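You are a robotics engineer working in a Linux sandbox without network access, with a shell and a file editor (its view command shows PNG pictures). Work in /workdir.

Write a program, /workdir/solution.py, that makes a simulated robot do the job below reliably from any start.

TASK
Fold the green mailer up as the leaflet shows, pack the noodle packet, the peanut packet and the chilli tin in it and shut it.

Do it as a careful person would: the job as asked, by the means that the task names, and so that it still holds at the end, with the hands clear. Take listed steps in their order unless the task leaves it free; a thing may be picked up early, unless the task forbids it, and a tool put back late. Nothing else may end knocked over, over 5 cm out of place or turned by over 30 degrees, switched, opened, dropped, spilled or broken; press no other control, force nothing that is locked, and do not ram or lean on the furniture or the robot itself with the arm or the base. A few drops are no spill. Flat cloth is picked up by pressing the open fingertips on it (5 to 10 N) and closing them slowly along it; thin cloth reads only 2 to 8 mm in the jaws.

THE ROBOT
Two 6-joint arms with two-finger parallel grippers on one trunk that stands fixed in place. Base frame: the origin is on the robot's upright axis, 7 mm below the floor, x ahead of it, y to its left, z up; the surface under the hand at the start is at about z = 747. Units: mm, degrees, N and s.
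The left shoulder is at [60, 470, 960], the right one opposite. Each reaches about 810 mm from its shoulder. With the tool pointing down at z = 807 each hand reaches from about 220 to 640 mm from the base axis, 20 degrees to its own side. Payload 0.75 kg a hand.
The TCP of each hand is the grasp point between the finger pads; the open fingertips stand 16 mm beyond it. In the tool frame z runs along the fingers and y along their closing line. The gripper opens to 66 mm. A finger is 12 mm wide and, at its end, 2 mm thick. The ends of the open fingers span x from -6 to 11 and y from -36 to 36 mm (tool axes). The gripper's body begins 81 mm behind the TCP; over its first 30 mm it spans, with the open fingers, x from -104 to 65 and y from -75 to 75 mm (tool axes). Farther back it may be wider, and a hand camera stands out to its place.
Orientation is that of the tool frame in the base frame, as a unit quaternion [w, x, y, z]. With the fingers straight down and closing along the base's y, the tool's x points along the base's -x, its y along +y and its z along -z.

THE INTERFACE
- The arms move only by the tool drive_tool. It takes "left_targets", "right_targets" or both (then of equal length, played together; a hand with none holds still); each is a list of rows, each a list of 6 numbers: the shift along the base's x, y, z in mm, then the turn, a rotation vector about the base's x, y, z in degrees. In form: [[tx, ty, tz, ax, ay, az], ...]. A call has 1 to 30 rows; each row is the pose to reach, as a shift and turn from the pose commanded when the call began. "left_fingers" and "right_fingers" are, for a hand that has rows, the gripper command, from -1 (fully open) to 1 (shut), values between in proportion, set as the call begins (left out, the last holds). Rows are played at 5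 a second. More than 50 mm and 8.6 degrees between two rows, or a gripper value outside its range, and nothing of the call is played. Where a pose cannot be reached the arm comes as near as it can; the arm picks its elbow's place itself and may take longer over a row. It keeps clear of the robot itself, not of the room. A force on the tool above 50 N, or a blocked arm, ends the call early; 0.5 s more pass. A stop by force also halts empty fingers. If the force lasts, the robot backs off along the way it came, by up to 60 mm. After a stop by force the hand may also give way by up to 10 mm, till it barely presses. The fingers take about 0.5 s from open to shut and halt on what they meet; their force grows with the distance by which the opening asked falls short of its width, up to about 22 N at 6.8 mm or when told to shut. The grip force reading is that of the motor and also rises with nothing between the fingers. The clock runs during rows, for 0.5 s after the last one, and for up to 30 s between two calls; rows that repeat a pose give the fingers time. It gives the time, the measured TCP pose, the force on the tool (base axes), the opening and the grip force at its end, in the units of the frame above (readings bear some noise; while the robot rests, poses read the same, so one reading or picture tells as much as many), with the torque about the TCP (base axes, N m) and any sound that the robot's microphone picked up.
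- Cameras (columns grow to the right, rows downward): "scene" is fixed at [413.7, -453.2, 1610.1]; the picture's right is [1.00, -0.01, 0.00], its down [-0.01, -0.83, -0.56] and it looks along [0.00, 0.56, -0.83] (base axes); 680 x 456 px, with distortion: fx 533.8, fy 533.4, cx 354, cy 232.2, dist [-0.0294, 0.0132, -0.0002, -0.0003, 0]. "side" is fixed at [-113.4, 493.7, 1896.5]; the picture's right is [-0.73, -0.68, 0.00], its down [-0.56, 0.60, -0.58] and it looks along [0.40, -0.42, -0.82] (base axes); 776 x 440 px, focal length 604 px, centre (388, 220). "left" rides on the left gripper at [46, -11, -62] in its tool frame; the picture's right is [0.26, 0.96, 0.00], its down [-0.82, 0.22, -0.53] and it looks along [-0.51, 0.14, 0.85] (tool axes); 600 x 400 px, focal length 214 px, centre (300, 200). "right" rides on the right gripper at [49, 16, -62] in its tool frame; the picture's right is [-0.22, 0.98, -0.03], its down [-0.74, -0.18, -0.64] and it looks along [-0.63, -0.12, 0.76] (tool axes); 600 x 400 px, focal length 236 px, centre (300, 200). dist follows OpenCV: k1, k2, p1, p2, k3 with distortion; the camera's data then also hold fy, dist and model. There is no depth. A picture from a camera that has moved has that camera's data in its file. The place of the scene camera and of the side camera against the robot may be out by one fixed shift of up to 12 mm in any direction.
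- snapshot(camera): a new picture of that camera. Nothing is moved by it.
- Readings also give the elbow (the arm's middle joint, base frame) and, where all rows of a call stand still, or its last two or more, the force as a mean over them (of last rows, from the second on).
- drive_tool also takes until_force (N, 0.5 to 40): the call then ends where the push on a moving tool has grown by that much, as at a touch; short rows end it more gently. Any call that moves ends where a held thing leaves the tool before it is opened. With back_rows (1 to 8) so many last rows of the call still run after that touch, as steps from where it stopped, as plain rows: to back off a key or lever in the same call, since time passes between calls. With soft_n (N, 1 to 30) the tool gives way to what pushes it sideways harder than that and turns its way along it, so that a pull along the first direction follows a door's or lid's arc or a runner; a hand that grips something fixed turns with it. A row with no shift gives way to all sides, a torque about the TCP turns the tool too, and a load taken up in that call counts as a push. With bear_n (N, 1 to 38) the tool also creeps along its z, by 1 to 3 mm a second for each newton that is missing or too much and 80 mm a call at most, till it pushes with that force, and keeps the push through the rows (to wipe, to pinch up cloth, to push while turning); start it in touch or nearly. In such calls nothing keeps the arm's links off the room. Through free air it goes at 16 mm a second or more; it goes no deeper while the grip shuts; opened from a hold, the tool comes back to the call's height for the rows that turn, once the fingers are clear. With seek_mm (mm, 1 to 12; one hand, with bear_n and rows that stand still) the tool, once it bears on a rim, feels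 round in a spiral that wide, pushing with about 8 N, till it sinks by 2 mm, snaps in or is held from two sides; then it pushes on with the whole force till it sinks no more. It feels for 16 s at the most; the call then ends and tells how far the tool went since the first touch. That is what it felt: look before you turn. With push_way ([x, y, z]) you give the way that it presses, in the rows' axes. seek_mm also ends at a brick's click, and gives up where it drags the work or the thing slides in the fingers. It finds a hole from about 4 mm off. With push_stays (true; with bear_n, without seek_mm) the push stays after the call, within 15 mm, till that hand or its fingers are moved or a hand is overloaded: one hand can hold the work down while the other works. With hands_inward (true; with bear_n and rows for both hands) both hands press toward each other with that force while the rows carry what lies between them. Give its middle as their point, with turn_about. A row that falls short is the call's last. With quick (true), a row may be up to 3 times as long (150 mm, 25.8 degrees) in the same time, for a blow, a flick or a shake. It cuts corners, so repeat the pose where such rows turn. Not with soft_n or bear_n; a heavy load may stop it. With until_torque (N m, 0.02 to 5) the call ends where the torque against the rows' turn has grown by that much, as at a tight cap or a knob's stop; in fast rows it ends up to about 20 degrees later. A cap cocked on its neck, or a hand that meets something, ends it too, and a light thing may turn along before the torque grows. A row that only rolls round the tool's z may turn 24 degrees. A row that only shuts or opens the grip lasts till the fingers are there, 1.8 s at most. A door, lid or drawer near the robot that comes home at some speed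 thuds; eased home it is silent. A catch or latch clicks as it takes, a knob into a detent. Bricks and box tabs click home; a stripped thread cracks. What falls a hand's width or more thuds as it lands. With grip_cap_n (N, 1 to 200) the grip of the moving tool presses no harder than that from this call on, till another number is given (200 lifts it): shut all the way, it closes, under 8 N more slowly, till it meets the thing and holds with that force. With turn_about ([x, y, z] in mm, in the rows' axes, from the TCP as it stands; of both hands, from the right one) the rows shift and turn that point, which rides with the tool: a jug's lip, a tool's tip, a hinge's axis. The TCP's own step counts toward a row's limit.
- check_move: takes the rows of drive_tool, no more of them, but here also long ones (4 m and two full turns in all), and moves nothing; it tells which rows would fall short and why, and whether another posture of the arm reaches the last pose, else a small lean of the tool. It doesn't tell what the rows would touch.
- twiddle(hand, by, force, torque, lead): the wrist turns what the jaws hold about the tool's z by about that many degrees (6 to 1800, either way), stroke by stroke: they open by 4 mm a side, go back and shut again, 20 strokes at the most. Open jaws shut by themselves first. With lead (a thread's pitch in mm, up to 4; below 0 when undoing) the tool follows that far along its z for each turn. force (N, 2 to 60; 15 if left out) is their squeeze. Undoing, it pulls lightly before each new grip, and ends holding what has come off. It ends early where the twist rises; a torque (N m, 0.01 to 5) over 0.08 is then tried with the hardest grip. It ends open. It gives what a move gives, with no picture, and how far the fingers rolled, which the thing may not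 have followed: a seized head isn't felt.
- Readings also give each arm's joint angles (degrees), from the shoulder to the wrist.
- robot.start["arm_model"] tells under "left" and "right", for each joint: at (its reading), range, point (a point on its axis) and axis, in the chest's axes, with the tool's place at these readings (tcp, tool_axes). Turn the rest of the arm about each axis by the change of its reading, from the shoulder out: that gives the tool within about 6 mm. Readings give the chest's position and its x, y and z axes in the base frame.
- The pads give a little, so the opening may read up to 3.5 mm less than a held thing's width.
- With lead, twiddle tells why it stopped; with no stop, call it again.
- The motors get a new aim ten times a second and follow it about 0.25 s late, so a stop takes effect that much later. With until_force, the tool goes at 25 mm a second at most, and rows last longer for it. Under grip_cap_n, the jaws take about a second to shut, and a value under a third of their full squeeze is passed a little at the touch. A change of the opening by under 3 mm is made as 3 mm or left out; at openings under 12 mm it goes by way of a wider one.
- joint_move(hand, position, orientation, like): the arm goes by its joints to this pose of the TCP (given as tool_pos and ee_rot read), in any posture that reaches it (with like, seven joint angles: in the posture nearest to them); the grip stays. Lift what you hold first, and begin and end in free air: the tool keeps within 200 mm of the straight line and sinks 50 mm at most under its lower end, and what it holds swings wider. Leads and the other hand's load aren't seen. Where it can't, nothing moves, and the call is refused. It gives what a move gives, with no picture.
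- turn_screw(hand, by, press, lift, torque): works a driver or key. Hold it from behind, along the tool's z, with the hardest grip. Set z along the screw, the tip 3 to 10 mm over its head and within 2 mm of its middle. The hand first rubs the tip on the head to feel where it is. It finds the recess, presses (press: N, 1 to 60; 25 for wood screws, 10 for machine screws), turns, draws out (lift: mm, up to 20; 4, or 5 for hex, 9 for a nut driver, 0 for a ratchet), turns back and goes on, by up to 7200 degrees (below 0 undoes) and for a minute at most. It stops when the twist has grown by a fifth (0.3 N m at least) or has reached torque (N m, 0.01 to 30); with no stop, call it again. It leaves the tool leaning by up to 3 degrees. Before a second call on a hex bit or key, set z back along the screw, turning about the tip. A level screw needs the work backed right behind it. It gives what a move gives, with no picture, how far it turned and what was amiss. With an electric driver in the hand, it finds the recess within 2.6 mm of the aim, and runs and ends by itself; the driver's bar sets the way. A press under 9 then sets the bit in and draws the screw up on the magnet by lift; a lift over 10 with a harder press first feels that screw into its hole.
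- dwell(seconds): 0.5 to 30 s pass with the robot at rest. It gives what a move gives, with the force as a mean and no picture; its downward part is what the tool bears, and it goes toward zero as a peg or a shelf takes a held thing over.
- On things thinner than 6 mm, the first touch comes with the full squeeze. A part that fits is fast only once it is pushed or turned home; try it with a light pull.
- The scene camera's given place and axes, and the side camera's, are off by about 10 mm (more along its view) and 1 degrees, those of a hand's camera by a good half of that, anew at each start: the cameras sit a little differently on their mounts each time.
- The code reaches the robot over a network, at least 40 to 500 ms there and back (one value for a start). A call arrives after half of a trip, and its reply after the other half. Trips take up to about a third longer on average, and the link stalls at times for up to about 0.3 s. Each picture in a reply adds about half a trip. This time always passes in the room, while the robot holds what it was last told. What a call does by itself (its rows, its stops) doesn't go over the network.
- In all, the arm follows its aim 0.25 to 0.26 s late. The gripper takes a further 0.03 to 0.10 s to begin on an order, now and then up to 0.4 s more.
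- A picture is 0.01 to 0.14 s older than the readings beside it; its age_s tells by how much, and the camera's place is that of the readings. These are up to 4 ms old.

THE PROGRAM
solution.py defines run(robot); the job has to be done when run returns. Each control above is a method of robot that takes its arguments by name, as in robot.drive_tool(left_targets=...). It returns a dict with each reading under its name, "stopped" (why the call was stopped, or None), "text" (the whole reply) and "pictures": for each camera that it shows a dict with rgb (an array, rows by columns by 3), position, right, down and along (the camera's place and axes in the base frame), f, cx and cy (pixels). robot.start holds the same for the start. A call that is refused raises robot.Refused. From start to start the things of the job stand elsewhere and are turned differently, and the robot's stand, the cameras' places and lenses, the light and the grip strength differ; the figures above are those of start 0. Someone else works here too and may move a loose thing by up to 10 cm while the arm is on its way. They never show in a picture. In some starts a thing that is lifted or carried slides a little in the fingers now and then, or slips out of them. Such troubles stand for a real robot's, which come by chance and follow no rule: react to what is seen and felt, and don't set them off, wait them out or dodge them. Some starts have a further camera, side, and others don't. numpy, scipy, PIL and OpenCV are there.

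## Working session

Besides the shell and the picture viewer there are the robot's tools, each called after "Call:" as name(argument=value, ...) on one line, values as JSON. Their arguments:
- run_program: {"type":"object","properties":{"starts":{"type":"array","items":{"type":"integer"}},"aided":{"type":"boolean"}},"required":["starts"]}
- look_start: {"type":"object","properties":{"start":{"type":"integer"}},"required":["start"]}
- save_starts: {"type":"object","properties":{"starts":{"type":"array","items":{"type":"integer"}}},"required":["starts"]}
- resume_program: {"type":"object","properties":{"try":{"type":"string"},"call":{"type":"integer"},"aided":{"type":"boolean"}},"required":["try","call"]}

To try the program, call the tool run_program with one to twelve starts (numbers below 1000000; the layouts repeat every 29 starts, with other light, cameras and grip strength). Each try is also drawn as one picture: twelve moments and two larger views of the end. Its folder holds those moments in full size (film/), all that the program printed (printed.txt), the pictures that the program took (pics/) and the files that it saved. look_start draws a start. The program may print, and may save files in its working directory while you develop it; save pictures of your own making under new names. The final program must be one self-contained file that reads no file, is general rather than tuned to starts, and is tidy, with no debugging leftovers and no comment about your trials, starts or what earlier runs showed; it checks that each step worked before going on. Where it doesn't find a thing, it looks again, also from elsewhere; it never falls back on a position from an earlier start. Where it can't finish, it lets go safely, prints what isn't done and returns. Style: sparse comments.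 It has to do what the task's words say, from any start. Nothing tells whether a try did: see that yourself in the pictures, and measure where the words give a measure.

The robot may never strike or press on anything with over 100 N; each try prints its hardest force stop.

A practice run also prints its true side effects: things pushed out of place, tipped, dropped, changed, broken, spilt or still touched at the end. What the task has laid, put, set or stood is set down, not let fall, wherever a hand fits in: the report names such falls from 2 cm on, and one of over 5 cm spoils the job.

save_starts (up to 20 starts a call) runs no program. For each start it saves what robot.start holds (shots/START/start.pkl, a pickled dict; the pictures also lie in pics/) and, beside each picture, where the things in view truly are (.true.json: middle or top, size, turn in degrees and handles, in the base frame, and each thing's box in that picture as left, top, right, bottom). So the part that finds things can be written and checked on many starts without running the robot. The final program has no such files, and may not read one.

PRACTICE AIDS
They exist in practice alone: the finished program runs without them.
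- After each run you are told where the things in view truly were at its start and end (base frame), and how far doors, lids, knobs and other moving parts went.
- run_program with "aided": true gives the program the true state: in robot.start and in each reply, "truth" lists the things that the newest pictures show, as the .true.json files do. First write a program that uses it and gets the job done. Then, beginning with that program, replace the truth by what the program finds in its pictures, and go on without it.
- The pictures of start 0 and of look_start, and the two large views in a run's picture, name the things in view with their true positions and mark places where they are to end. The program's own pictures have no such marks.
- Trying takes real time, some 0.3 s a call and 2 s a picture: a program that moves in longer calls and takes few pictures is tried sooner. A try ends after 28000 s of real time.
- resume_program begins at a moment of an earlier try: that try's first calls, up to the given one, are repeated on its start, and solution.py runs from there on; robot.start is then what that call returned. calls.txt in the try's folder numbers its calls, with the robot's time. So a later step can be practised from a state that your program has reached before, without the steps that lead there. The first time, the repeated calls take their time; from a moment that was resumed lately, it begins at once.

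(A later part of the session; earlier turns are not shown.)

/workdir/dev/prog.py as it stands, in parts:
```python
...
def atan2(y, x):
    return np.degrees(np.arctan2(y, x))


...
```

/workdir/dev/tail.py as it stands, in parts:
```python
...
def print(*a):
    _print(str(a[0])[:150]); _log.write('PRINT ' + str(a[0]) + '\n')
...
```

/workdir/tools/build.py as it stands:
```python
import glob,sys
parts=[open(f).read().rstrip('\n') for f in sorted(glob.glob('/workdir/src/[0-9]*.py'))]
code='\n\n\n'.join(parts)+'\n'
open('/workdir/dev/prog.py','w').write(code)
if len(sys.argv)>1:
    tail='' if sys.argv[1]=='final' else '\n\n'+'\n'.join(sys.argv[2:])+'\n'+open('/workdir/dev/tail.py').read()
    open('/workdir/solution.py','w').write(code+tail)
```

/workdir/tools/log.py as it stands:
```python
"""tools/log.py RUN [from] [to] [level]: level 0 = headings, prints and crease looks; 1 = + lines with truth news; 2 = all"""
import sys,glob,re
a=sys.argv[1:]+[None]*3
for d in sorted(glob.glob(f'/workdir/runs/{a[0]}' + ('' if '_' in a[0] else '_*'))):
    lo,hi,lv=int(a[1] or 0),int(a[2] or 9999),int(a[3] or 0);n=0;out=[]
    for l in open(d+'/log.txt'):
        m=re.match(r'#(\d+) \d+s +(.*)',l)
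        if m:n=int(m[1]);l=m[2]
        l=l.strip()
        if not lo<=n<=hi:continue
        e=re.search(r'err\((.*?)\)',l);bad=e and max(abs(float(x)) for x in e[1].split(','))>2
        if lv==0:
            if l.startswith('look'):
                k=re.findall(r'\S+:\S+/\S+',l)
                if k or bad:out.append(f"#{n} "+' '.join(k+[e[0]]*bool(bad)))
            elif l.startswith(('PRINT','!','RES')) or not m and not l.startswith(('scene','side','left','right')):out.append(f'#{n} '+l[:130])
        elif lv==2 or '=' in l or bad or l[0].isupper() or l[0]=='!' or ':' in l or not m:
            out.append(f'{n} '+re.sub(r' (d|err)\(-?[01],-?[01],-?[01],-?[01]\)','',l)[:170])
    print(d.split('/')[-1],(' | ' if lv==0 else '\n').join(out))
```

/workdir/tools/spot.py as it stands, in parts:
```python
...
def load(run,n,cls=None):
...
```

```bash
cd /workdir && cat src/3_sight.py; cat tools/spot.py
```

```text
# ---------------------------------------------------------------- sight

def sample(image, px):
    px = np.atleast_3d(px.T).T.astype(np.float32) if px.ndim < 3 else px.astype(np.float32)
    out = cv2.remap(image, px[..., 0], px[..., 1], cv2.INTER_LINEAR, borderMode=cv2.BORDER_CONSTANT)
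    return out[0] if len(out) == 1 else out


def climb(score, x, steps, halvings):
    """Raises a score by steps along each coordinate."""
    best = score(x)
    moves = np.diag(steps)[np.flatnonzero(steps)].astype(float)
    for _ in range(halvings):
        before = -np.inf
        while best > before:
            before = best
            for move in np.vstack([moves, -moves]):
                tried = score(x + move)
                if tried > best:
                    best, x = tried, x + move
        moves /= 2
    return x


def breed(cost, x, spread, rng):
    """Lowers a cost, which takes many points at once, by scattering ever closer round the best ones."""
    best, costs = x[None], cost(x[None])
    for count, share in ((300, 1), (200, 0.4), (150, 0.16), (100, 0.06)):
        new = rng.choice(best, count) + rng.normal(size=(count, len(x))) * spread * share
        best, costs = np.vstack([best, new]), np.r_[costs, cost(new)]
        best, costs = best[np.argsort(costs)[:6]], np.sort(costs)[:6]
    return best[0]


class Camera:
    """A camera's corrections: the joint offsets of its arm, and the shift and turn on its mount."""

    def __init__(self, arm=None):
        self.arm = arm
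        self.fix = np.zeros(12)
        self.cast = np.zeros(2)
        self.spread = np.array([2, 2, 2, 4, 2, 4, 6, 6, 6, 0.7, 0.7, 0.7] if arm else [1] * 6 + [10, 10, 20, 1, 1, 1])
        self.jitter = np.repeat([0.5, 0.1] if arm else [0.3, 0.02], 3)
        if arm:
            arm.offset = self.fix[:6]


class View:
    """A picture, with a map that is 1 on green, -1 on other lit things and near 0 on the dark robot."""

    def __init__(self, camera, data):
        self.camera = camera
        self.q = camera.arm and camera.arm.q
        axes = np.transpose([data["right"], data["down"], data["along"]])
        self.given = np.array(data["position"], float), Rotation.from_matrix(axes).as_matrix()
        self.f = np.array([data["f"], data.get("fy", data["f"])], float)
        self.centre = np.array([data["cx"], data["cy"]], float) - 0.5
        self.dist = data.get("dist")
        self.rgb = cv2.GaussianBlur(np.asarray(data["rgb"], np.float32), (0, 0), 0.7)
        self.size = np.array(self.rgb.shape[1::-1])
        self.light = self.rgb.max(2) / np.float32(max(140, np.percentile(self.rgb[::3, ::3].min(2), 90)))
        logs = np.log(self.rgb + 6)
        chroma = logs[..., [1]] - logs[..., [0, 2]]
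        grey = (self.light > 0.65) & (self.rgb.max(2) < 250) & (np.abs(chroma - [-0.08, 0.08]).max(2) < 0.22)
        if grey.mean() > 0.03:
            camera.cast = np.median(chroma[grey][::7], 0)
        self.chroma = (chroma - camera.cast).astype(np.float32)
        green = np.clip(np.minimum(self.chroma[..., 0], 3 * self.chroma[..., 1]) / 0.12 - 1.5, -1, 1)
        self.lit = np.clip((self.light - 0.42) / 0.15, 0, 1)
        self.green = np.where(green > 0, green, green * self.lit)
        self.place()

    def place(self):
        """Applies the camera's corrections, and notes how each of them moves it."""
        (p, R), arm, fix = self.given, self.camera.arm, self.camera.fix
        joints = np.zeros((6, 6))
        if arm:
            p0, R0 = arm.chain.fk(self.q)[:2]
            p1, R1, points, axes = arm.chain.fk(self.q + arm.offset)
            p, R, joints = p1 + R1 @ R0.T @ (p - p0), R1 @ R0.T @ R, twist(axes, points)
        self.p, self.R = p + R @ fix[6:9], R @ expm(fix[9:])
        self.twists = np.vstack([joints, slide(R.T), twist(R.T, self.p)])

    def project(self, points):
        local = (points - self.p) @ self.R
        xy = local[..., :2] / np.maximum(local[..., 2:], 5.0)
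        if self.dist is not None:
            k1, k2, p1, p2, k3 = self.dist
            r2 = np.minimum(np.sum(xy * xy, -1, keepdims=True), 2.0)
            xy = xy * (1 + r2 * (k1 + r2 * (k2 + r2 * k3)) + 2 * xy.clip(-2, 2) @ [[p2], [p1]]) + r2 * [p2, p1]
        return np.clip(xy * self.f + self.centre, -4000, 4000)

    def hide(self, middles, radii):
        """Discounts what is not green where balls of the robot cover the picture."""
        depth = (middles - self.p) @ self.R[:, 2]
        for px, size in zip(self.project(middles[depth > 60]), (radii * self.f[0] / depth)[depth > 60]):
            cv2.circle(self.lit, px.astype(int).tolist(), int(size), 0, -1)
        self.green = np.where(self.green > 0, self.green, self.green * (self.lit > 0))

    def mask(self, R, t):
        px = np.round(8 * self.project(turned(R[EDGE_PANEL], EDGE_POINT) + t[EDGE_PANEL])).astype(np.int32)
        mask = np.zeros(self.green.shape, np.uint8)
        for outline in np.split(px, np.flatnonzero(np.diff(EDGE_PANEL)) + 1):
            cv2.fillPoly(mask, [outline], 1, shift=3)
        return mask

    def cover(self, R, t):
        """The green less the other area, in square cm, that the panels cover."""
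        mask = self.mask(R, t)
        return cv2.mean(self.green, mask)[0] * cv2.countNonZero(mask) * ((self.p[2] - t[0, 2]) / self.f[0] / 8) ** 2

    def agreement(self, R, t):
        """How many edge samples of the silhouette lie where green ends, and how many clearly do not."""
        _, points, px, normal = self.outline(R, t)
        if len(px) < 2:
            return 0, 0
        gap = normal * np.maximum(2.5, 4 * self.f[0] / norm(points - self.p))[:, None]
        inside, outside = sample(self.green, px - gap), sample(self.green, px + gap)
        return np.sum((inside > 0.5) & (outside < -0.5)), np.sum((inside < -0.5) | (outside > 0.5))

    def outline(self, R, t):
        """The edge samples on the mailer's silhouette: their panels, places, pixels and outward normals."""
        R_, t_ = R[EDGE_PANEL], t[EDGE_PANEL]
        points = turned(R_, EDGE_POINT) + t_
        px = self.project(points)
        along, out, up = (self.project(points + turned(R_, way)) - px for way in (EDGE_ALONG, EDGE_OUT, Z))
        normal = unit(along[:, ::-1] * [1, -1])
        normal *= np.sign(np.sum(normal * out, 1, keepdims=True))
        points = points + R_[:, :, 2] * np.sign(np.sum(normal * up, 1, keepdims=True)) * CARD / 2
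        px, depth, mask = self.project(points), (points - self.p) @ self.R[:, 2:], self.mask(R, t)
        seen = (depth[:, 0] > 25) & (px > 5).all(1) & (px < self.size - 6).all(1)
        for gap in (2.0, np.maximum(4.5, 5 * self.f[0] / np.maximum(depth, 25))):
            seen &= sample(mask, px + normal * gap) == 0
        return EDGE_PANEL[seen], points[seen], px[seen], normal[seen]

    def edges(self, R, t, reach):
        """Where green ends near the silhouette: the panels, the offsets, and the offsets' change with a twist."""
        panels, points, px, normal = self.outline(R, t)
        if len(px) < 2:
            return panels[:0], np.zeros(0), np.zeros((0, 6))
        s = np.arange(-reach - 4, reach + 4.1, 0.5)
        line = px[:, None] + normal[:, None] * s[:, None]
        green, shade = sample(self.green, line), sample(self.rgb, line) @ [0.5, 0.2, 0.3]
        step, rise = (np.roll(shade, -k, 1) - np.roll(shade, k, 1) for k in (1, 6))
        good = (np.roll(green, 6, 1) > 0) & (np.roll(green, -6, 1) < -0.3) & (rise > 0.12 * shade)
        good &= (step >= np.roll(step, 1, 1)) & (step > np.roll(step, -1, 1)) & (step > 0.15 * rise)
        good[:, :8] = good[:, -8:] = False
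        i = np.flatnonzero(good.any(1))
        k = np.where(good, np.abs(s), np.inf)[i].argmin(1)
        a, b, c = (step[i, k + j] for j in (-1, 0, 1))
        slope = np.sum((self.project(points[i, None] + np.eye(3)) - px[i, None]) * normal[i, None], 2)
        return panels[i], s[k] + 0.25 * (a - c) / (a - 2 * b + c), np.c_[np.cross(points[i], slope), slope]


def fit(views, mailer, spread, reaches, cameras=()):
    """Moves the mailer, and the given cameras, onto the edges in the views.

    Returns how many edges agree in each view, and the doubt left in the mailer's state.
    """
    n = len(STATE)
    prior = np.diag(1 / (np.concatenate([spread] + [camera.spread for camera in cameras]) ** 2 + 1e-6))
    moved = np.concatenate([np.zeros(n)] + [camera.fix for camera in cameras])
    for reach in reaches:
        frames, twists, rows = mailer.frames(), mailer.twists(), []
        for view in views:
            view.place()
            panels, offsets, slopes = view.edges(*frames, reach)
            own = -slopes @ view.twists.T
            J = np.hstack([slopes @ twists.T * MOVED_BY[panels]] + [own * (c is view.camera) for c in cameras])
            rows.append((J, own[:, 6:] * view.camera.jitter, offsets, offsets.copy()))
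        scale = max(0.5, reach / 5)
        for _ in range(4):
            H, g, shakes = prior.copy(), -prior @ moved, []
            for J, shake, offsets, rest in rows:
                w = 1 / (scale ** 2 + rest ** 2) / 4
                shakes.append(np.linalg.solve(shake.T * w @ shake + np.eye(6), shake.T * w))
                steady = (J - shake @ (shakes[-1] @ J)).T * w
                H, g = H + steady @ J, g + steady @ offsets
            step = np.linalg.solve(H, g)
            for (J, shake, offsets, rest), solver in zip(rows, shakes):
                rest[:] = offsets - J @ step
                rest -= shake @ (solver @ rest)
        moved += step
        mailer.state += step[:n]
        for camera, part in zip(cameras, step[n:].reshape(-1, 12)):
            camera.fix += part
    for view in views:
        view.place()
    return np.array([np.sum(np.abs(row[3]) < 1.2) for row in rows]), np.sqrt(np.diag(np.linalg.inv(H)))


def locate(views, mailer, creases, rng=None):
    """The mailer as the views show it, the share of its outline that agrees, and the doubt in its place.

    The named creases may have any angle. With a random generator the search reaches far.
    """
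    named = [STATE.index(name) for name in creases]
    springy = ["lid"] if mailer["right top"] > 10 else [k for k in ("front", "back") if mailer[k] > 10 > mailer["left top"]]
    walls = [STATE.index(name) for name in springy]
    steps, price = np.zeros((2, len(STATE)))
    steps[STATE.index("lid")] = mailer["back"] > 10
    for keys, step, cost in (([0, 1], 48, 0.06), (3, 16, 0.2), (walls, 12, 0.5), (named, 24, 0.04)):
        steps[keys], price[keys] = step, cost

    def score(state):
        frames = Mailer(state).frames()
        return sum(view.cover(*frames) for view in views) - np.abs(state - mailer.state) @ price

    state = mailer.state
    if rng:
        state = breed(lambda states: [-score(s) for s in states], state, Mailer([70, 70, 0, 15]).state, rng)
    state = climb(score, climb(score, state, Mailer(steps[:4]).state, 4), steps, 4)
    for k in named:
        other = max((np.r_[state[:k], angle, state[k + 1:]] for angle in range(-75, 121, 15)), key=score)
        if score(other) > score(state) + 3:
            state = climb(score, other, steps, 4)
    seen = Mailer(state)
    if score(state) < score(np.r_[mailer.state[:4], state[4:]]) + 5 * len(views):
        seen.state[:4] = mailer.state[:4]
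    spread = np.r_[5, 5, 0.3, 3, np.where((np.abs(state) < 3) & (steps == 0), 0.7, 2.5)[4:]]
    spread[walls + named] = 8
    doubt = fit(views, seen, spread, (8, 5, 3, 3))[1]
    good, bad = np.sum([view.agreement(*seen.frames()) for view in views], 0)
    seen.state = np.where(steps > 0, seen.state, mailer.state)
    return seen, good / (good + bad + 10), np.max(doubt[[0, 1, 3]] / [1, 1, 0.6])


def level_grid(low, high, cell):
    return np.stack(np.meshgrid(*(np.arange(a, b, cell) for a, b in zip(low, high))), -1)


def stamp(parts, yaw, cell):
    """A picture of (weight, outline) parts, turned about its middle."""
    half = int(max(norm(outline).max() for _, outline in parts) / cell) + 3
    image = np.zeros((2 * half + 1, 2 * half + 1), np.float32)
    for weight, outline in parts:
        corners = outline @ rot(Z, yaw)[:2, :2].T / cell + half
        cv2.fillPoly(image, [np.round(8 * corners).astype(np.int32)], weight, shift=3)
    return image


def match(layers, shapes, yaws, low, high, cell):
    """Finds where level shapes (height, weight, outline) best cover the (view, map) layers: x, y, yaw and score."""
    grid = level_grid(low, high, cell)
    maps = {z: np.mean([sample(layer, view.project(np.insert(grid, 2, z, 2))) for view, layer in layers], 0)
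            for z in {shape[0] for shape in shapes}}
    best = (0, 0, 0, -np.inf)
    for yaw in yaws:
        kernels = {z: stamp([shape[1:] for shape in shapes if shape[0] == z], yaw, cell) for z in maps}
        score = sum(cv2.filter2D(maps[z], -1, kernels[z], borderType=cv2.BORDER_CONSTANT) for z in maps)
        score /= sum(kernel.clip(0).sum() for kernel in kernels.values())
        if score.max() > best[3]:
            best = (*grid.reshape(-1, 2)[score.argmax()], yaw, score.max())
    return best


def oblong(length, width):
    return np.array([(1, 1), (-1, 1), (-1, -1), (1, -1)]) * [length / 2, width / 2]


def find_blank(views, z):
    shapes = [(z, 1, panel.outline[:, :2]) for panel in PANELS.values()]
    x, y, yaw, score = match([(v, v.green) for v in views], shapes, range(-180, 180, 6), (0, -700), (1000, 700), 8.0)
    return Mailer([x, y, z, yaw]) if score > 0.3 else None


def find_leaflet(views, z):
    """Finds the stand by its dark green drawings, given as bars (up its face, to the left, width, weight)."""
    bars = [(up, *bar) for up in (26, 48, 68) for bar in ((-60, 280, -1.5), (-122, 104, 1), (5, 90, 1))]
    bars += [(68, 135, 70, 1), (215, 135, 95, 1), (2, -60, 260, -0.7), (92, -60, 260, -0.7)]
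    shapes = [(z + up * cos(LEAFLET_LEAN), weight, oblong(10, width) + (up * sin(LEAFLET_LEAN), left))
              for up, left, width, weight in bars]
    layers = [(view, view.green.clip(0)) for view in views]
    x, y, yaw, score = match(layers, shapes, range(-30, 31, 2), (300, -700), (1100, 500), 5.0)
    R = rot(Z, yaw) @ rot(Y, LEAFLET_LEAN)
    return Block([x, y, z] + R @ [60, 0, 150], R, np.array([60, 205, 155])) if score * len(views) > 0.5 else None


def wood(view):
    warm = np.minimum(-view.chroma[..., 0] / 0.05, (view.chroma[..., 1] - view.chroma[..., 0]) / 0.14)
    return np.clip(warm - 1.2, -0.5, 1) * view.lit


def find_board(views, z):
    layers, size = [(view, wood(view)) for view in views], np.array([300, 140])
    shapes = [(z + BOARD, -1, oblong(*size + 40)), (z + BOARD, 1, oblong(*size))]
    *at, yaw, score = match(layers, shapes, range(-90, 90, 4), (0, -700), (1000, 700), 6.0)
    region = yaw + np.arange(-3, 4, 1.5), np.subtract(at, 220), np.add(at, 220), 3.0
    fits = {size: match(layers, [(z + BOARD, 1, oblong(*size))], *region) for size in product(range(280, 330, 12), (132, 140, 148))}
    size = max(fits, key=lambda size: fits[size][3] * np.prod(size))
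    return Block(np.r_[fits[size][:2], z], rot(Z, fits[size][2]), np.r_[size, 2 * BOARD] / 2) if score > 0.25 else None


Good = namedtuple("Good", "name outline yaws tint")
PEANUTS = Good("peanut packet", oblong(66, 44), range(0, 180, 4), lambda r, b: np.minimum(b - 0.35, b + r) / 0.3)
TIN = Good("chilli tin", 24 * rot(Z, np.arange(0, 360, 10))[:, :2, 0], [0], lambda r, b: (-r - 0.35 * b - 0.25) / 0.1)
NOODLES = Good("noodle packet", oblong(96, 42), range(0, 180, 3), lambda r, b: (0.2 - np.hypot(0.7 * r, b)) / 0.08)


def contours(image):
    """Edges as complex numbers, whose angle is twice that of their normal."""
    down, right = np.gradient(np.atleast_3d(cv2.GaussianBlur(image, (0, 0), 0.6)), axis=(0, 1))
    return np.sum((right + 1j * down) ** 2, 2)


def find_good(view, good, tops, cell):
    """Finds a good by its outline, colour and print among a grid of places for its top; also gives the score."""
    px = view.project(tops)
    edges, lit = contours(sample(np.log(view.rgb + 20), px)), sample(view.lit * (view.green < 0), px)
    edges *= cv2.erode(lit, np.ones((3, 3))) / (np.abs(edges) + 0.001)
    face = (good.tint(*sample(view.chroma, px).T).T.clip(-1, 1) + 1) * lit * (0.3 + 0.3 * np.abs(edges))
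    best = (None, -np.inf)
    for yaw, outline in product(good.yaws, good.outline * np.reshape([0.94, 1, 1.06], (3, 1, 1))):
        shape = stamp([(1, outline)], yaw, cell)
        rim = contours(shape).conj()
        score = fftconvolve(edges, rim / np.abs(rim).sum(), "same").real * (0.5 + cv2.filter2D(face, -1, shape / shape.sum()))
        if score.max() > best[1]:
            top = tops.reshape(-1, 3)[score.argmax()]
            best = Block(top - THICK / 2 * Z, rot(Z, yaw), np.r_[outline.max(0) + cell / 2, THICK / 2]), score.max()
    return best
"""load(RUN, n) -> Dev-like Job at that spot (offline)"""
import sys,glob,pickle;sys.path[:0]=['/workdir/dev']
import prog
from prog import *
np.set_printoptions(precision=1,suppress=True,linewidth=200)
class Mock:
    class Refused(Exception):pass
    def __init__(s,st):s.start=st
def _unpack(t):
    k, v = t
    return Block(*v) if k == 'Block' else Pose(*v) if k == 'Pose' else Mailer(v) if k == 'Mailer' else {a: _unpack(b) for a, b in v.items()} if k == 'dict' else v
def load(run,n,cls=None):
    d=glob.glob(f'/workdir/runs/{run}'+('' if '_' in run else '_*'))[0]
    st,marks=pickle.load(open(d+'/marks.pkl','rb'));sp=None
    with open(d+'/spots.pkl','rb') as f:
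        while f.peek(1):
            x=pickle.load(f)
            if x[0]<=n:sp=x
    s=(cls or Job)(Mock(st));d=sp[1]
    s.__dict__.update({k: _unpack(v) for k, v in d[0].items()})
    for h, a in s.arms.items(): a.__dict__.update({k: _unpack(v) for k, v in d[1][h].items()})
    for k, c in s.cameras.items():
        c.fix[:] = d[2][k]['fix'][1]; c.__dict__.update({a: _unpack(b) for a, b in d[2][k].items() if a != 'fix'})
    for v in s.first.values(): v.place()
    return s
```

```bash
cd /workdir && python3 tools/build.py && cat > /tmp/a.py <<'E'
import sys; sys.path.insert(0,'/workdir/tools')
from spot import *
for d in sorted(glob.glob('/workdir/runs/160_*')+glob.glob('/workdir/runs/157_*')):
    j=load(d.split('/')[-1],60)
    b=j.blocks['board']
    t=j.things.get('small ')
    print(d[-12:],b.middle,b.half,round(atan2(b.R[1,0],b.R[0,0])),'true',t, j.fixed, j.mailer['z'].round(1))
E
python3 /tmp/a.py; ls runs/160_start37 runs/160_start37/pics | head -30; cat tools/raw.py
```

```text
/157_start12 [383.  211.  746.5] [140.   74.    8.5] -7 true [379. 206. 750. -99.   0.] ['scene', 'side'] 748.1
/157_start13 [476.  112.  744.1] [140.   70.    8.5] -7 true [474. 115. 748. -97.   0.] ['scene', 'side'] 745.7
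/157_start16 [410.  100.  739.6] [146.   74.    8.5] -7 true [415.  99. 745. -99.   0.] ['scene', 'side'] 741.2
/157_start18 [383. 133. 735.] [152.   74.    8.5] -9 true [385. 134. 740. -99.   0.] ['scene', 'side'] 736.6
s/157_start2 [470.  247.  730.7] [152.   74.    8.5] -13 true [ 467.  245.  735. -102.    0.] ['scene', 'side'] 732.3
/157_start20 [407.  286.  735.8] [152.   66.    8.5] 0 true [404. 285. 740. -91.   0.] ['scene', 'side'] 737.4
/157_start23 [476.   94.  733.7] [158.   70.    8.5] -16 true [ 474.   94.  738. -107.    0.] ['scene', 'side'] 735.3
/157_start25 [374.  208.  738.8] [146.   70.    8.5] -1 true [376. 206. 745. -90.   0.] ['scene', 'side'] 740.4
/157_start26 [395.  223.  740.1] [158.   74.    8.5] 4 true [390. 228. 745.  92.   0.] ['scene', 'side'] 741.7
/157_start27 [461.  187.  732.3] [140.   66.    8.5] -2 true [471. 188. 737.  90.   0.] ['scene', 'side'] 733.9
/157_start28 [566.  145.  744.7] [146.   66.    8.5] 17 true [563. 141. 749. -74.   0.] ['scene', 'side'] 746.3
s/157_start8 [386.  112.  744.5] [140.   70.    8.5] -85 true [375. 113. 750.   5.   0.] ['scene', 'side'] 746.1
s/160_start2 [470.  247.  730.8] [152.   74.    8.5] -13 true [ 467.  245.  735. -102.    0.] ['scene', 'side'] 732.4
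/160_start25 [374.  205.  738.8] [146.   70.    8.5] -1 true [376. 206. 745. -90.   0.] ['scene', 'side'] 740.4
/160_start37 [383.  112.  744.7] [140.   70.    8.5] -85 true [375. 113. 750.   5.   0.] ['scene'] 746.3
/160_start42 [476.  115.  745.2] [140.   66.    8.5] -9 true [474. 115. 748. -97.   0.] ['scene'] 746.8
/160_start45 [410.  100.  739.9] [146.   74.    8.5] -7 true [415.  99. 745. -99.   0.] ['scene', 'side'] 741.5
/160_start52 [476.   91.  733.2] [158.   70.    8.5] -16 true [ 474.   94.  738. -107.    0.] ['scene', 'side'] 734.8
/160_start57 [566.  148.  745.3] [146.   66.    8.5] 17 true [563. 141. 749. -74.   0.] ['scene', 'side'] 746.9
/160_start58 [398.  232.  746.2] [146.   70.    8.5] 4 true [394. 239. 751. -87.   0.] ['scene'] 747.8
/160_start59 [428.  148.  746.8] [140.   66.    8.5] -18 true [ 426.  148.  752. -108.    0.] ['scene', 'side'] 748.4
/160_start61 [359.  190.  746.8] [152.   66.    8.5] -7 true [361. 191. 752. -99.   0.] ['scene', 'side'] 748.4
/160_start65 [509.  163.  736.9] [140.   66.    8.5] -11 true [506. 165. 742. -99.   0.] ['scene'] 738.5
/160_start68 [443.  211.  736.3] [146.   70.    8.5] 4 true [443. 211. 741. -89.   0.] ['scene', 'side'] 737.9
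runs/160_start37:
calls.txt
film
film.png
log.txt
marks.pkl
pics
printed.txt
solution.py
spots.pkl
views.pkl

runs/160_start37/pics:
000_left.json
000_left.png
000_right.json
000_right.png
000_scene.json
000_scene.png
000_side.json
000_side.png
003_right.json
003_right.png
007_right.json
007_right.png
010_right.json
010_right.png
013_right.json
013_right.png
018_right.json
import sys;sys.path.insert(0,'/workdir/tools')
from views import *
T=[];L=[]
for a in sys.argv[1:]:
    run,N=a.split(':');N=[int(k) for k in N.split(',')]
    for r in records(run):
        if r['n'] in N:T.append(cv2.resize(cv2.imdecode(r['data']['rgb'],1)[...,::-1],(420,280),interpolation=cv2.INTER_AREA));L.append(f"{run[4:]} {r['n']}")
montage(T,min(3,len(T)),1,'/workdir/view/a.png',L)
```

```bash
cd /workdir && grep -n "small " runs/160_start37/log.txt | cut -c1-220 | head -20; python3 tools/log.py 160_start37 0 625 0 | cut -c1-3000
```

```text
17:#35 52s   go1 l(-103,155,171) e(0,-1,-0) L(-10,14,4) w66 small =375,113,750,5,0
489:#631 1075s   go1 l(-274,113,219) e(0,-1,0) L(0,0,1) w66 small =405,237,750,23,0
544:#682 1153s   l(-210,257,9) e(0,0,4) L(7,-2,-15) w60 noodle=466,142,764,-157,0 peanut=437,240,763,-9,0 chilli=372,301,763,-154,0 small =408,236,750,23,0
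561:#700 1177s   l(-212,255,9) e(-1,2,3) L(5,-2,-12) w55 M=547,17,747,-8,0 noodle=469,140,764,-158,0 peanut=441,238,763,-9,0 small =412,234,750,23,0
575:#713 1194s   l(-215,257,9) e(-2,0,4) L(5,-1,-14) w57 M=549,15,747,-8,0 peanut=443,237,763,-10,0 small =414,234,750,22,0
589:#726 1211s   l(-216,260,9) e(0,0,4) L(4,-1,-10) w50 M=551,11,747,-8,0 noodle=475,136,764,-159,0 peanut=449,235,763,-11,0 small =420,232,750,21,0
606:#746 1240s   l(-123,213,8) e(2,5,3) L(-1,-2,-3) w42 M=552,8,747,-8,0 noodle=475,132,764,-159,0 peanut=451,241,763,-8,0 small =421,228,750,21,0
622:#766 1269s   l(-88,115,9) e(2,0,4) L(1,-1,-6) w39 M=553,6,747,-8,0 small =423,226,750,21,0
688:#845 1416s   go2 l(28,127,112) e(0,-1,3) L(0,0,-0) w28 small =416,233,750,20,0
160_start37 #0 PRINT no side camera | #120 Rwing:5/5 | #130 Rwing:22/22 | #155 back:42/42 | #187 back:80/82 | #226 PRINT folding the front: the right hand was held off its way | #231 front:29/30 | #260 !  stopped in row 23 (right hand): the force on the tool passed its limit at 54 N (the readings are from after the stop); the comm | #260 PRINT folding the front: stopped in row 23 (right hand): the force on the tool passed its limit at 54 N (the readings are from aft | #265 front:78/77 | #280 PRINT folding the front: the left hand has no good hold | #285 front:78/77 back:74/77 | #306 front:96/94 | #314 front:96/94 | #320 front:96/93 | #331 front:102/93 | #336 front:106/93 | #345 Rbe:70/68 front:97/93 | #354 front:102/93 | #363 front:106/93 | #371 Rfe:64/68 front:91/88 | #404 Rbe:93/94 front:91/88 | #416 Rfe:88/93 front:90/87 | #429 front:90/87 | #440 Lbe:65/69 front:90/87 | #446 front:90/87 | #463 Lfe:65/67 | #476 front:84/89 | #488 back:82/86 | #497 Lbe:90/93 back:81/86 | #503 back:82/86 | #508 front:92/89 | #515 Lfe:89/93 front:92/89 | #520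 front:93/89 | #530 Louter:13/14 | #548 !  stopped in row 4 (left hand): the held thing left the tool; the commanded pose is now the measured one Ltop=98 Linner=31 Lbe=91 | #559 ! click, click  Ltop=84 Linner=97 | #562 front:86/89 | #590 Rwing:-3/-4 | #598 Router:23/15 | #614 ! click, click  Rtop=82 Rinner=99
```

View /workdir/runs/160_start37/film.png

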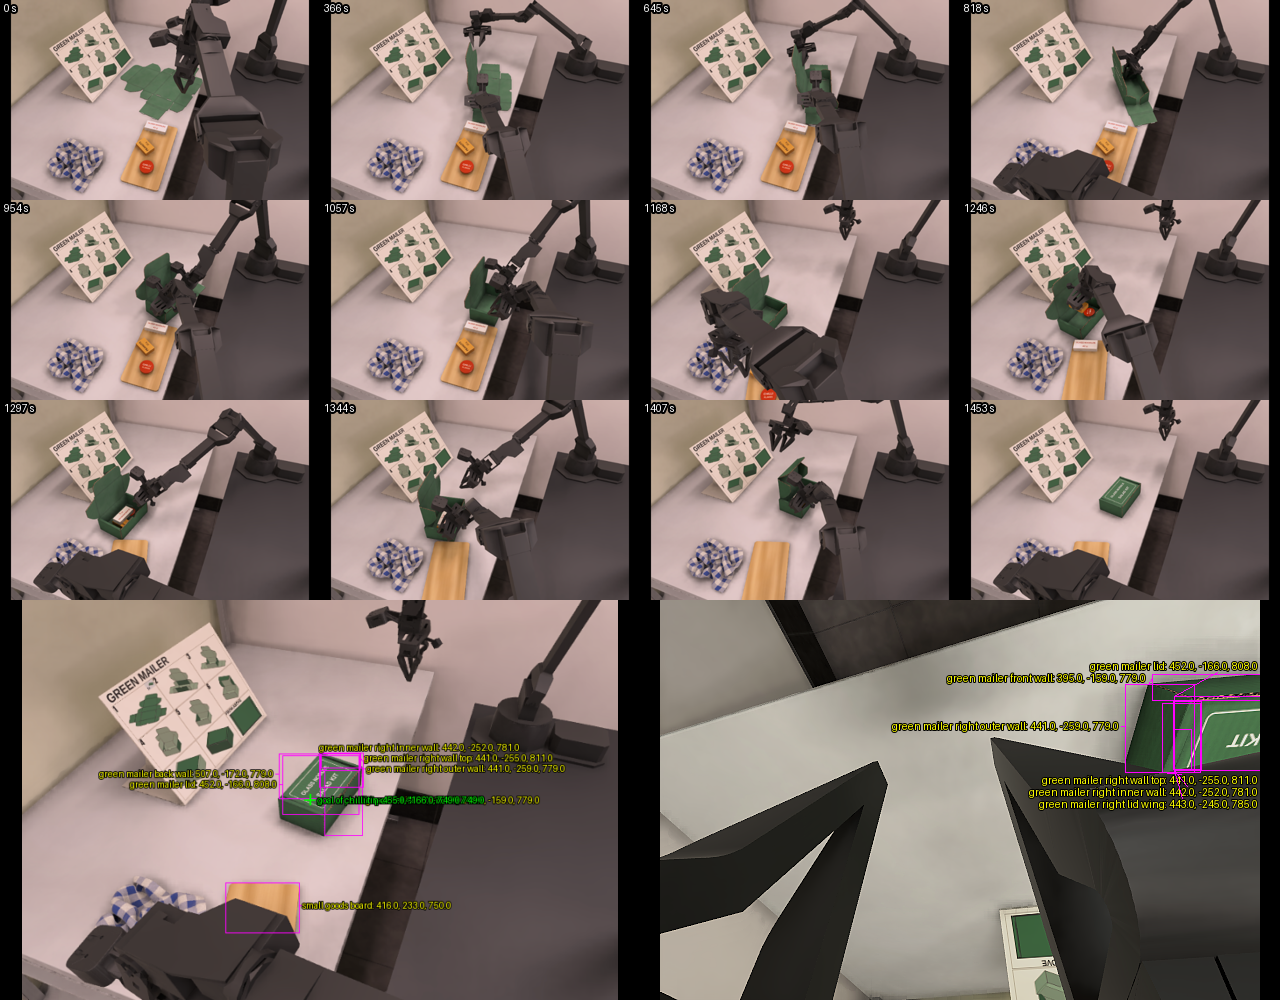

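```bash
cd /workdir && grep -n "PLACE\|STEP\|chilli=" runs/160_start37/log.txt | cut -c1-220 | head -40
```

```text
2:#0 0s STEP 0 finding the things M=435,-279,747,-8,0 noodle=402,5,764,-175,0 peanut=404,108,763,-27,0 chilli=361,186,763,-172,0
31:#50 71s STEP 1 raising the back wall
32:#50 71s PLACE (405,-263,746,18)
71:#99 160s PLACE (403,-264,746,12)
87:#120 193s PLACE (397,-263,746,10)
98:#130 218s PLACE (389,-261,746,5)
119:#155 267s PLACE (412,-274,746,12)
127:#164 279s PLACE (391,-263,746,4)
141:#187 322s STEP 2 raising the front wall
143:#187 322s PLACE (442,-192,746,54)
151:#202 345s PLACE (460,-257,746,16)
173:#231 396s PLACE (409,-263,746,18)
199:#265 466s PLACE (439,-194,746,54)
213:#285 491s PLACE (406,-263,746,17)
228:#306 527s STEP 3 folding the ears in
230:#306 527s PLACE (410,-264,746,17)
239:#320 547s PLACE (408,-263,746,18)
257:#345 590s PLACE (435,-249,746,36)
265:#354 603s PLACE (408,-264,746,17)
280:#371 634s PLACE (398,-262,746,10)
288:#380 645s PLACE (401,-263,746,12)
305:#404 677s PLACE (425,-254,746,31)
321:#429 723s PLACE (399,-264,746,13)
329:#440 747s PLACE (398,-262,746,8)
352:#476 810s PLACE (435,-254,746,42)
366:#497 842s PLACE (405,-264,746,12)
379:#515 872s STEP 4 locking the left side
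380:#515 872s PLACE (478,-132,746,-20)
381:#515 872s PLACE (383,-261,746,4)
395:#533 911s PLACE (407,-144,746,-19)
426:#568 963s STEP 5 locking the right side
428:#568 963s PLACE (403,-134,746,0)
447:#590 998s PLACE (403,-135,746,1)
481:#623 1057s STEP 6 packing the goods
482:#623 1057s PLACE (551,27,746,-8)
483:#625 1065s   r(0,-93,28) e(1,0,-2) L(1,1,-13) w8 M=544,22,747,-8,0 noodle=463,143,764,-157,0 peanut=434,241,763,-9,0 chilli=369,302,763,-154,0
544:#682 1153s   l(-210,257,9) e(0,0,4) L(7,-2,-15) w60 noodle=466,142,764,-157,0 peanut=437,240,763,-9,0 chilli=372,301,763,-154,0 small =408,236,750,23,0
562:#701 1179s   l(-210,254,81) e(1,1,1) L(0,0,1) w33 chilli=370,302,763,-155,0
590:#727 1212s   l(-216,259,78) e(0,0,-2) L(0,0,1) w50 chilli=369,301,832,-154,0
591:#729 1216s   go2 l(-6,-33,120) e(-1,0,2) L(-3,2,1) w50 chilli=533,-15,874,113,14
```

```bash
cd /workdir && cat tools/prise.py tools/prisef.py | head -60; python3 tools/prise.py 160 157; python3 tools/prisef.py 160 157
```

```text
"""tools/prise.py RUN: one line per try at prising the wing"""
import sys,glob,re
for d in sorted(glob.glob(f'/workdir/runs/{sys.argv[1]}'+('' if '_' in sys.argv[1] else '_*'))):
    L=[re.sub(r'^#(\d+) \d+s +',r'\1 ',l.strip()) for l in open(d+'/log.txt')]
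    print(d.split('/')[-1],[l[3:] for l in L if 'CAL' in l])
    for i,l in enumerate(L):
        if re.search(r'go\d r\(18\d,-10\d,4\d\)',l):
            look=[x for x in L[:i+2] if 'look' in x][-1]
            rows=[x for x in L[i+1:i+8] if re.match(r'\d+ r\(',x)][:5]
            f=lambda x:re.sub(r' L\(.*?\)| M=\S+?,\S+?,\S+?,',lambda m:'' if 'L(' in m[0] else ' y',re.sub(r'^\d+ r\(.*?\) ','',x)).replace('Rwing=','W').replace(',0 ',' ')
            print('  ',l.split()[0],look.split()[2],' | '.join(map(f,rows)),'FAIL' if any('PRINT' in x for x in L[i+1:i+8]) else '')
"""tools/prise.py RUN: one line per try at prising the wing"""
import sys,glob,re
for d in sorted(glob.glob(f'/workdir/runs/{sys.argv[1]}'+('' if '_' in sys.argv[1] else '_*'))):
    L=[re.sub(r'^#(\d+) \d+s +',r'\1 ',l.strip()) for l in open(d+'/log.txt')]
    print(d.split('/')[-1],[l[3:] for l in L if 'CAL' in l])
    for i,l in enumerate(L):
        if re.search(r'go\d r\(-[89]\d,[23]\d,4\d\)',l):
            look=[x for x in L[:i+2] if 'look' in x][-1]
            rows=[x for x in L[i+1:i+9] if re.match(r'\d+ r\(',x)][:6]
            f=lambda x:re.sub(r' L\(.*?\)| M=\S+?,\S+?,\S+?,',lambda m:'' if 'L(' in m[0] else m[0],re.sub(r'^\d+ r\(.*?\) ','',x)).replace('front=','W').replace(',0 ',' ')
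            print('  ',l.split()[0],look.split()[2],' | '.join(map(f,rows)),'FAIL' if any('PRINT' in x for x in L[i+1:i+9]) else '')
160_start2 ['CAL bias 4.9 3.2 0.4 0.1']
   70 (342,-73,732,-13) e(-1,0,0) w66 | e(0,-2,-3) w56 | e(-1,0,0) w66 | e(0,-1,-0) w58 | e(0,-4,-3) w35 W49 
160_start25 ['CAL bias 1.0 2.5 -1.6 0.3']
   83 (299,-117,740,-2) e(0,-1,-1) w66 | e(1,-5,-2) w52 W4 | e(0,-1,-1) w66 W1 | e(0,-2,-2) w57 | e(0,2,1) w34 y-2 W18 
160_start37 ['CAL bias 8.5 2.0 -0.7 -0.3']
   111 (402,-274,746,12) e(-1,-1,1) w66 | e(3,-6,-1) w46 y13 W3 | e(1,-1,0) w66 | e(0,-1,0) w54 W1 | e(2,-12,1) w34 y14,6 Lfe=4 Louter=6 Lbe=6 lid=3 W23 Lwing=2 
   121 (405,-273,746,14) e(-2,1,1) w66 | e(3,-7,1) w43 y15 W10 | e(1,-4,0) w66 W8 | e(2,1,0) w57 | e(0,-1,-1) w33 y15,1 lid=4 W48 
160_start42 ['CAL bias -2.9 -1.2 1.8 -0.7']
   72 (342,-199,747,-1) e(-2,0,-1) w66 | e(1,0,-1) w52 y1 W4 | e(-3,0,-1) w66 W1 | e(-3,3,-2) w55 y1,0 | e(-2,4,-2) w34 y3,0 
   100 (353,-196,747,-4) e(-1,0,-1) w66 | e(2,-3,-0) w47 W3 | e(-2,-2,-1) w66 W1 | e(-1,1,-2) w50 y-1,0 | e(2,-8,-2) w33 y0,7 Lfe=6 Louter=7 Lbe=7 lid=3 Lwing=4 W14 
   120 (356,-195,747,-1) e(-1,0,-1) w66 | e(3,-2,1) w47 W4 | e(-2,0,-1) w66 W1 | e(-1,3,-2) w50 y1,0 | e(2,-6,-2) w33 y2,7 Lfe=6 Louter=7 Lbe=7 lid=4 Lwing=4 W12 
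   140 (358,-193,747,2) e(-1,0,-1) w66 | e(3,-3,1) w41 y4 W5 | e(-1,1,-1) w66 W1 | e(-1,4,-2) w51 | e(-2,4,-1) w34 y5,0 
   160 (361,-191,747,4) e(-1,0,-1) w66 | e(3,-2,-1) w41 y7 W3 | e(-1,-2,-1) w66 W1 | e(-1,4,-2) w47 | e(-3,6,-2) w33 y8,0 
   180 (361,-183,747,7) e(-1,0,-1) w66 | e(3,-2,-1) w44 y9,0 | e(-1,-1,-1) w66 | e(-1,5,-2) w52 | e(-1,4,-1) w34 y11,0 
160_start45 ['CAL bias -3.4 -1.9 -0.5 0.2']
   59 (330,-232,741,17) e(-1,1,-2) w66 | e(0,-7,-2) w46 W4 | e(0,-3,-2) w66 W1 | e(1,-1,-2) w58 | e(0,4,0) w34 W17 
160_start52 ['CAL bias 2.8 -0.1 -1.2 0.3']
   68 (340,-210,735,4) e(0,0,-0) w65 | e(1,-5,-1) w51 W3 | e(-2,-1,-1) w66 W1 | e(0,-3,-1) w54 y5,0 | e(-2,3,-1) w32 W15 
   100 (348,-197,735,4) e(-1,0,-0) w66 | e(0,-1,-0) w44 W22 | e(0,-1,-0) w66 W16 | e(-2,3,-1) w54 | e(-2,4,-2) w34 y6,3 Louter=3 Lbe=3 W49 Lwing=3 
160_start57 ['CAL bias 3.9 3.5 -0.1 0.7']
   75 (381,-205,747,-3) e(-1,0,-1) w66 | e(1,-4,-2) w50 W3 | e(-3,-1,-1) w66 | e(-1,1,-1) w57 y-2,0 | e(3,-11,-1) w34 y0,7 Lfe=6 Louter=7 Lbe=7 lid=3 W17 Lwing=4 
   98 (386,-207,747,-0) e(-1,0,-1) w66 | e(2,-4,-1) w50 y0 W6 | e(0,0,-0) w66 W4 | e(0,0,-1) w58 | e(2,-9,-2) w34 y1,5 Lfe=4 Louter=5 Lbe=5 W29 
   121 (390,-209,747,2) e(-1,0,-1) w66 | e(3,-3,0) w44 y3 W16 | e(-1,-1,-1) w66 W11 | e(-1,2,-1) w52 | e(-2,-1,-3) w32 y4,5 Lfe=4 Louter=4 Lbe=4 lid=2 W39 
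160_start58 ['CAL bias 1.7 -3.6 -1.2 -0.6']
   59 (370,-100,748,-10) e(-2,-1,-2) w66 | e(0,-4,-3) w52 W3 | e(-1,-2,-2) w66 | e(-3,0,-2) w58 W1 | e(-1,1,0) w34 y-8 W17 
160_start59 ['CAL bias 1.7 0.8 -0.6 -0.4']
   62 (326,-141,748,1) e(-1,0,-1) w66 | e(-1,-3,-2) w54 W2 | e(-1,-2,-1) w66 | e(-1,0,-1) w61 | e(-1,-3,-2) w34 W50 
160_start61 ['CAL bias 0.1 0.1 -0.6 -0.1']
160_start65 ['CAL bias 2.6 -1.0 -0.5 -0.1']
   58 (321,-106,739,-4) e(0,-1,-0) w66 | e(1,-2,-2) w57 W2 | e(0,-1,0) w66 | e(0,-2,-1) w58 | e(0,-2,-1) w32 W54 
160_start68 ['CAL bias -4.1 -3.1 -0.1 -0.8']
   65 (335,-112,738,-11) e(-1,1,-1) w66 | e(1,-3,-2) w54 W3 | e(-1,-1,-1) w66 | e(0,-1,-2) w58 W0 | e(0,1,-0) w34 W18 
160_start2 ['CAL bias 4.9 3.2 0.4 0.1']
   154 (383,-65,732,0) e(0,-2,-2) w66 | e(-3,-3,-4) w55 | e(0,-4,-2) w66 | e(-2,-3,-3) w57 | e(-4,-1,-3) w57 M=379,-68,737,0,3 W34 Louter=3 | e(4,-1,3) w44 M=379,-69,732,0 W77 Louter=-0 
160_start25 ['CAL bias 1.0 2.5 -1.6 0.3']
   174 (378,-112,740,-1) e(0,0,1) w66 | e(-1,0,-2) w58 | e(0,0,1) w66 | e(-1,-1,1) w57 | e(-3,0,-1) w54 M=377,-115,745,-1,2 W35 | e(2,0,3) w43 M=377,-115,742,-1 W74 
160_start37 ['CAL bias 8.5 2.0 -0.7 -0.3']
   220 (461,-257,746,17) e(-2,-2,-0) w66 | e(-3,-2,-2) w54 M=452,-257,747,17 W3 back=80 | e(-1,0,-0) w66 | e(-3,0,-1) w54 W0 | e(-3,-1,-2) w52 M=455,-256,752,18,3 W33 Louter=3 | e(-6,-2,5) w49 F38 M=456,-255,747,19 W60 Louter=-0 FAIL
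160_start42 ['CAL bias -2.9 -1.2 1.8 -0.7']
160_start45 ['CAL bias -3.4 -1.9 -0.5 0.2']
   148 (386,-224,741,10) e(-1,-1,-1) w66 | e(-6,-1,-3) w43 M=392,-222,742,10 W3 | e(-2,-1,-1) w66 | e(0,-1,-2) w53 M=394,-222,742,11 W0 | e(5,0,3) w25 W7 | e(0,-2,-1) w66 FAIL
   160 (390,-223,741,11) e(-1,-2,-1) w66 | e(-3,-2,-2) w50 W10 | e(-2,-1,-1) w66 | e(-1,-1,-2) w55 | e(2,0,1) w32 W53 | e(0,0,1) w22 W82 
160_start52 ['CAL bias 2.8 -0.1 -1.2 0.3']
   199 (403,-205,735,9) e(0,-1,-1) w66 | e(-2,-2,-2) w55 W4 | e(0,0,-1) w65 W1 | e(-3,-2,-2) w50 | e(8,-2,4) w24 M=404,-205,736,10,0 | e(0,-1,-0) w66 FAIL
   212 (407,-205,735,10) e(0,-1,-1) w66 | e(-3,-2,-2) w54 | e(-1,-2,-1) w66 | e(-2,-3,-2) w55 | e(7,-2,4) w24 | e(-1,0,-1) w66 M=406,-206,736,11,0 FAIL
   224 (408,-206,735,11) e(-2,-1,-1) w66 | e(-2,-3,-2) w55 | e(-2,-1,-1) w66 | e(0,-2,-2) w58 | e(9,-2,4) w26 M=408,-206,736,11,0 | e(0,-1,0) w66 FAIL
   236 (411,-206,735,11) e(-1,-2,-1) w66 | e(-4,-3,-3) w52 | e(-2,-1,-1) w66 | e(-3,-3,-2) w52 | e(8,-2,4) w34 M=411,-207,736,12,0 | e(6,-3,2) w22 
   250 (413,-207,735,12) e(0,-2,-1) w66 | e(-4,-3,-3) w51 | e(-1,0,-1) w66 | e(-2,-2,-2) w53 | e(7,-2,4) w31 M=413,-207,736,13 W5 | e(5,-4,3) w22 
   266 (415,-207,735,13) e(0,0,-1) w66 | e(-2,-1,-1) w52 W9 | e(-2,-2,-1) w66 | e(-1,-2,-2) w54 W6 | e(2,-2,2) w39 M=414,-207,739,13,2 W50 | e(1,-2,1) w23 M=414,-207,736,13 W83 
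160_start57 ['CAL bias 3.9 3.5 -0.1 0.7']
   218 (452,-195,747,12) e(-1,-2,-0) w66 | e(-3,-2,-3) w54 W2 | e(0,-2,-1) w66 | e(-2,-1,-1) w56 | e(-1,-2,-2) w54 W38 | e(1,0,1) w39 W75 
160_start58 ['CAL bias 1.7 -3.6 -1.2 -0.6']
   141 (389,-88,748,-4) e(-1,-1,0) w66 | e(-3,0,-1) w54 W3 | e(-2,-1,0) w66 | e(-1,-2,-1) w58 W0 | e(-4,-1,-3) w55 M=388,-84,752,-4,2 W32 Louter=2 | e(3,-1,2) w42 M=388,-85,749,-4 W75 Louter=-0 
160_start59 ['CAL bias 1.7 0.8 -0.6 -0.4']
   152 (383,-165,748,1) e(0,-2,0) w66 | e(-1,-1,-2) w59 W2 | e(0,-1,0) w66 | e(0,0,-1) w61 | e(-1,0,-0) w57 W38 | e(2,0,2) w47 W73 
160_start61 ['CAL bias 0.1 0.1 -0.6 -0.1']
160_start65 ['CAL bias 2.6 -1.0 -0.5 -0.1']
   137 (382,-133,739,1) e(0,-2,-1) w66 | e(-3,-2,-3) w54 W2 | e(-1,-2,-1) w66 | e(0,-2,-1) w60 | e(-4,-1,-2) w56 M=380,-131,745,1,3 W34 Louter=3 | e(4,-1,3) w45 M=380,-131,739,1 W76 Louter=-0 
160_start68 ['CAL bias -4.1 -3.1 -0.1 -0.8']
   156 (387,-108,738,-1) e(0,-1,-1) w66 | e(-4,-1,-3) w54 | e(0,-1,-1) w66 | e(-1,-1,-1) w60 | e(-3,0,-2) w58 M=390,-105,742,0,2 W34 Louter=2 | e(3,0,2) w47 M=390,-105,738,0 W74 Louter=-0 
```

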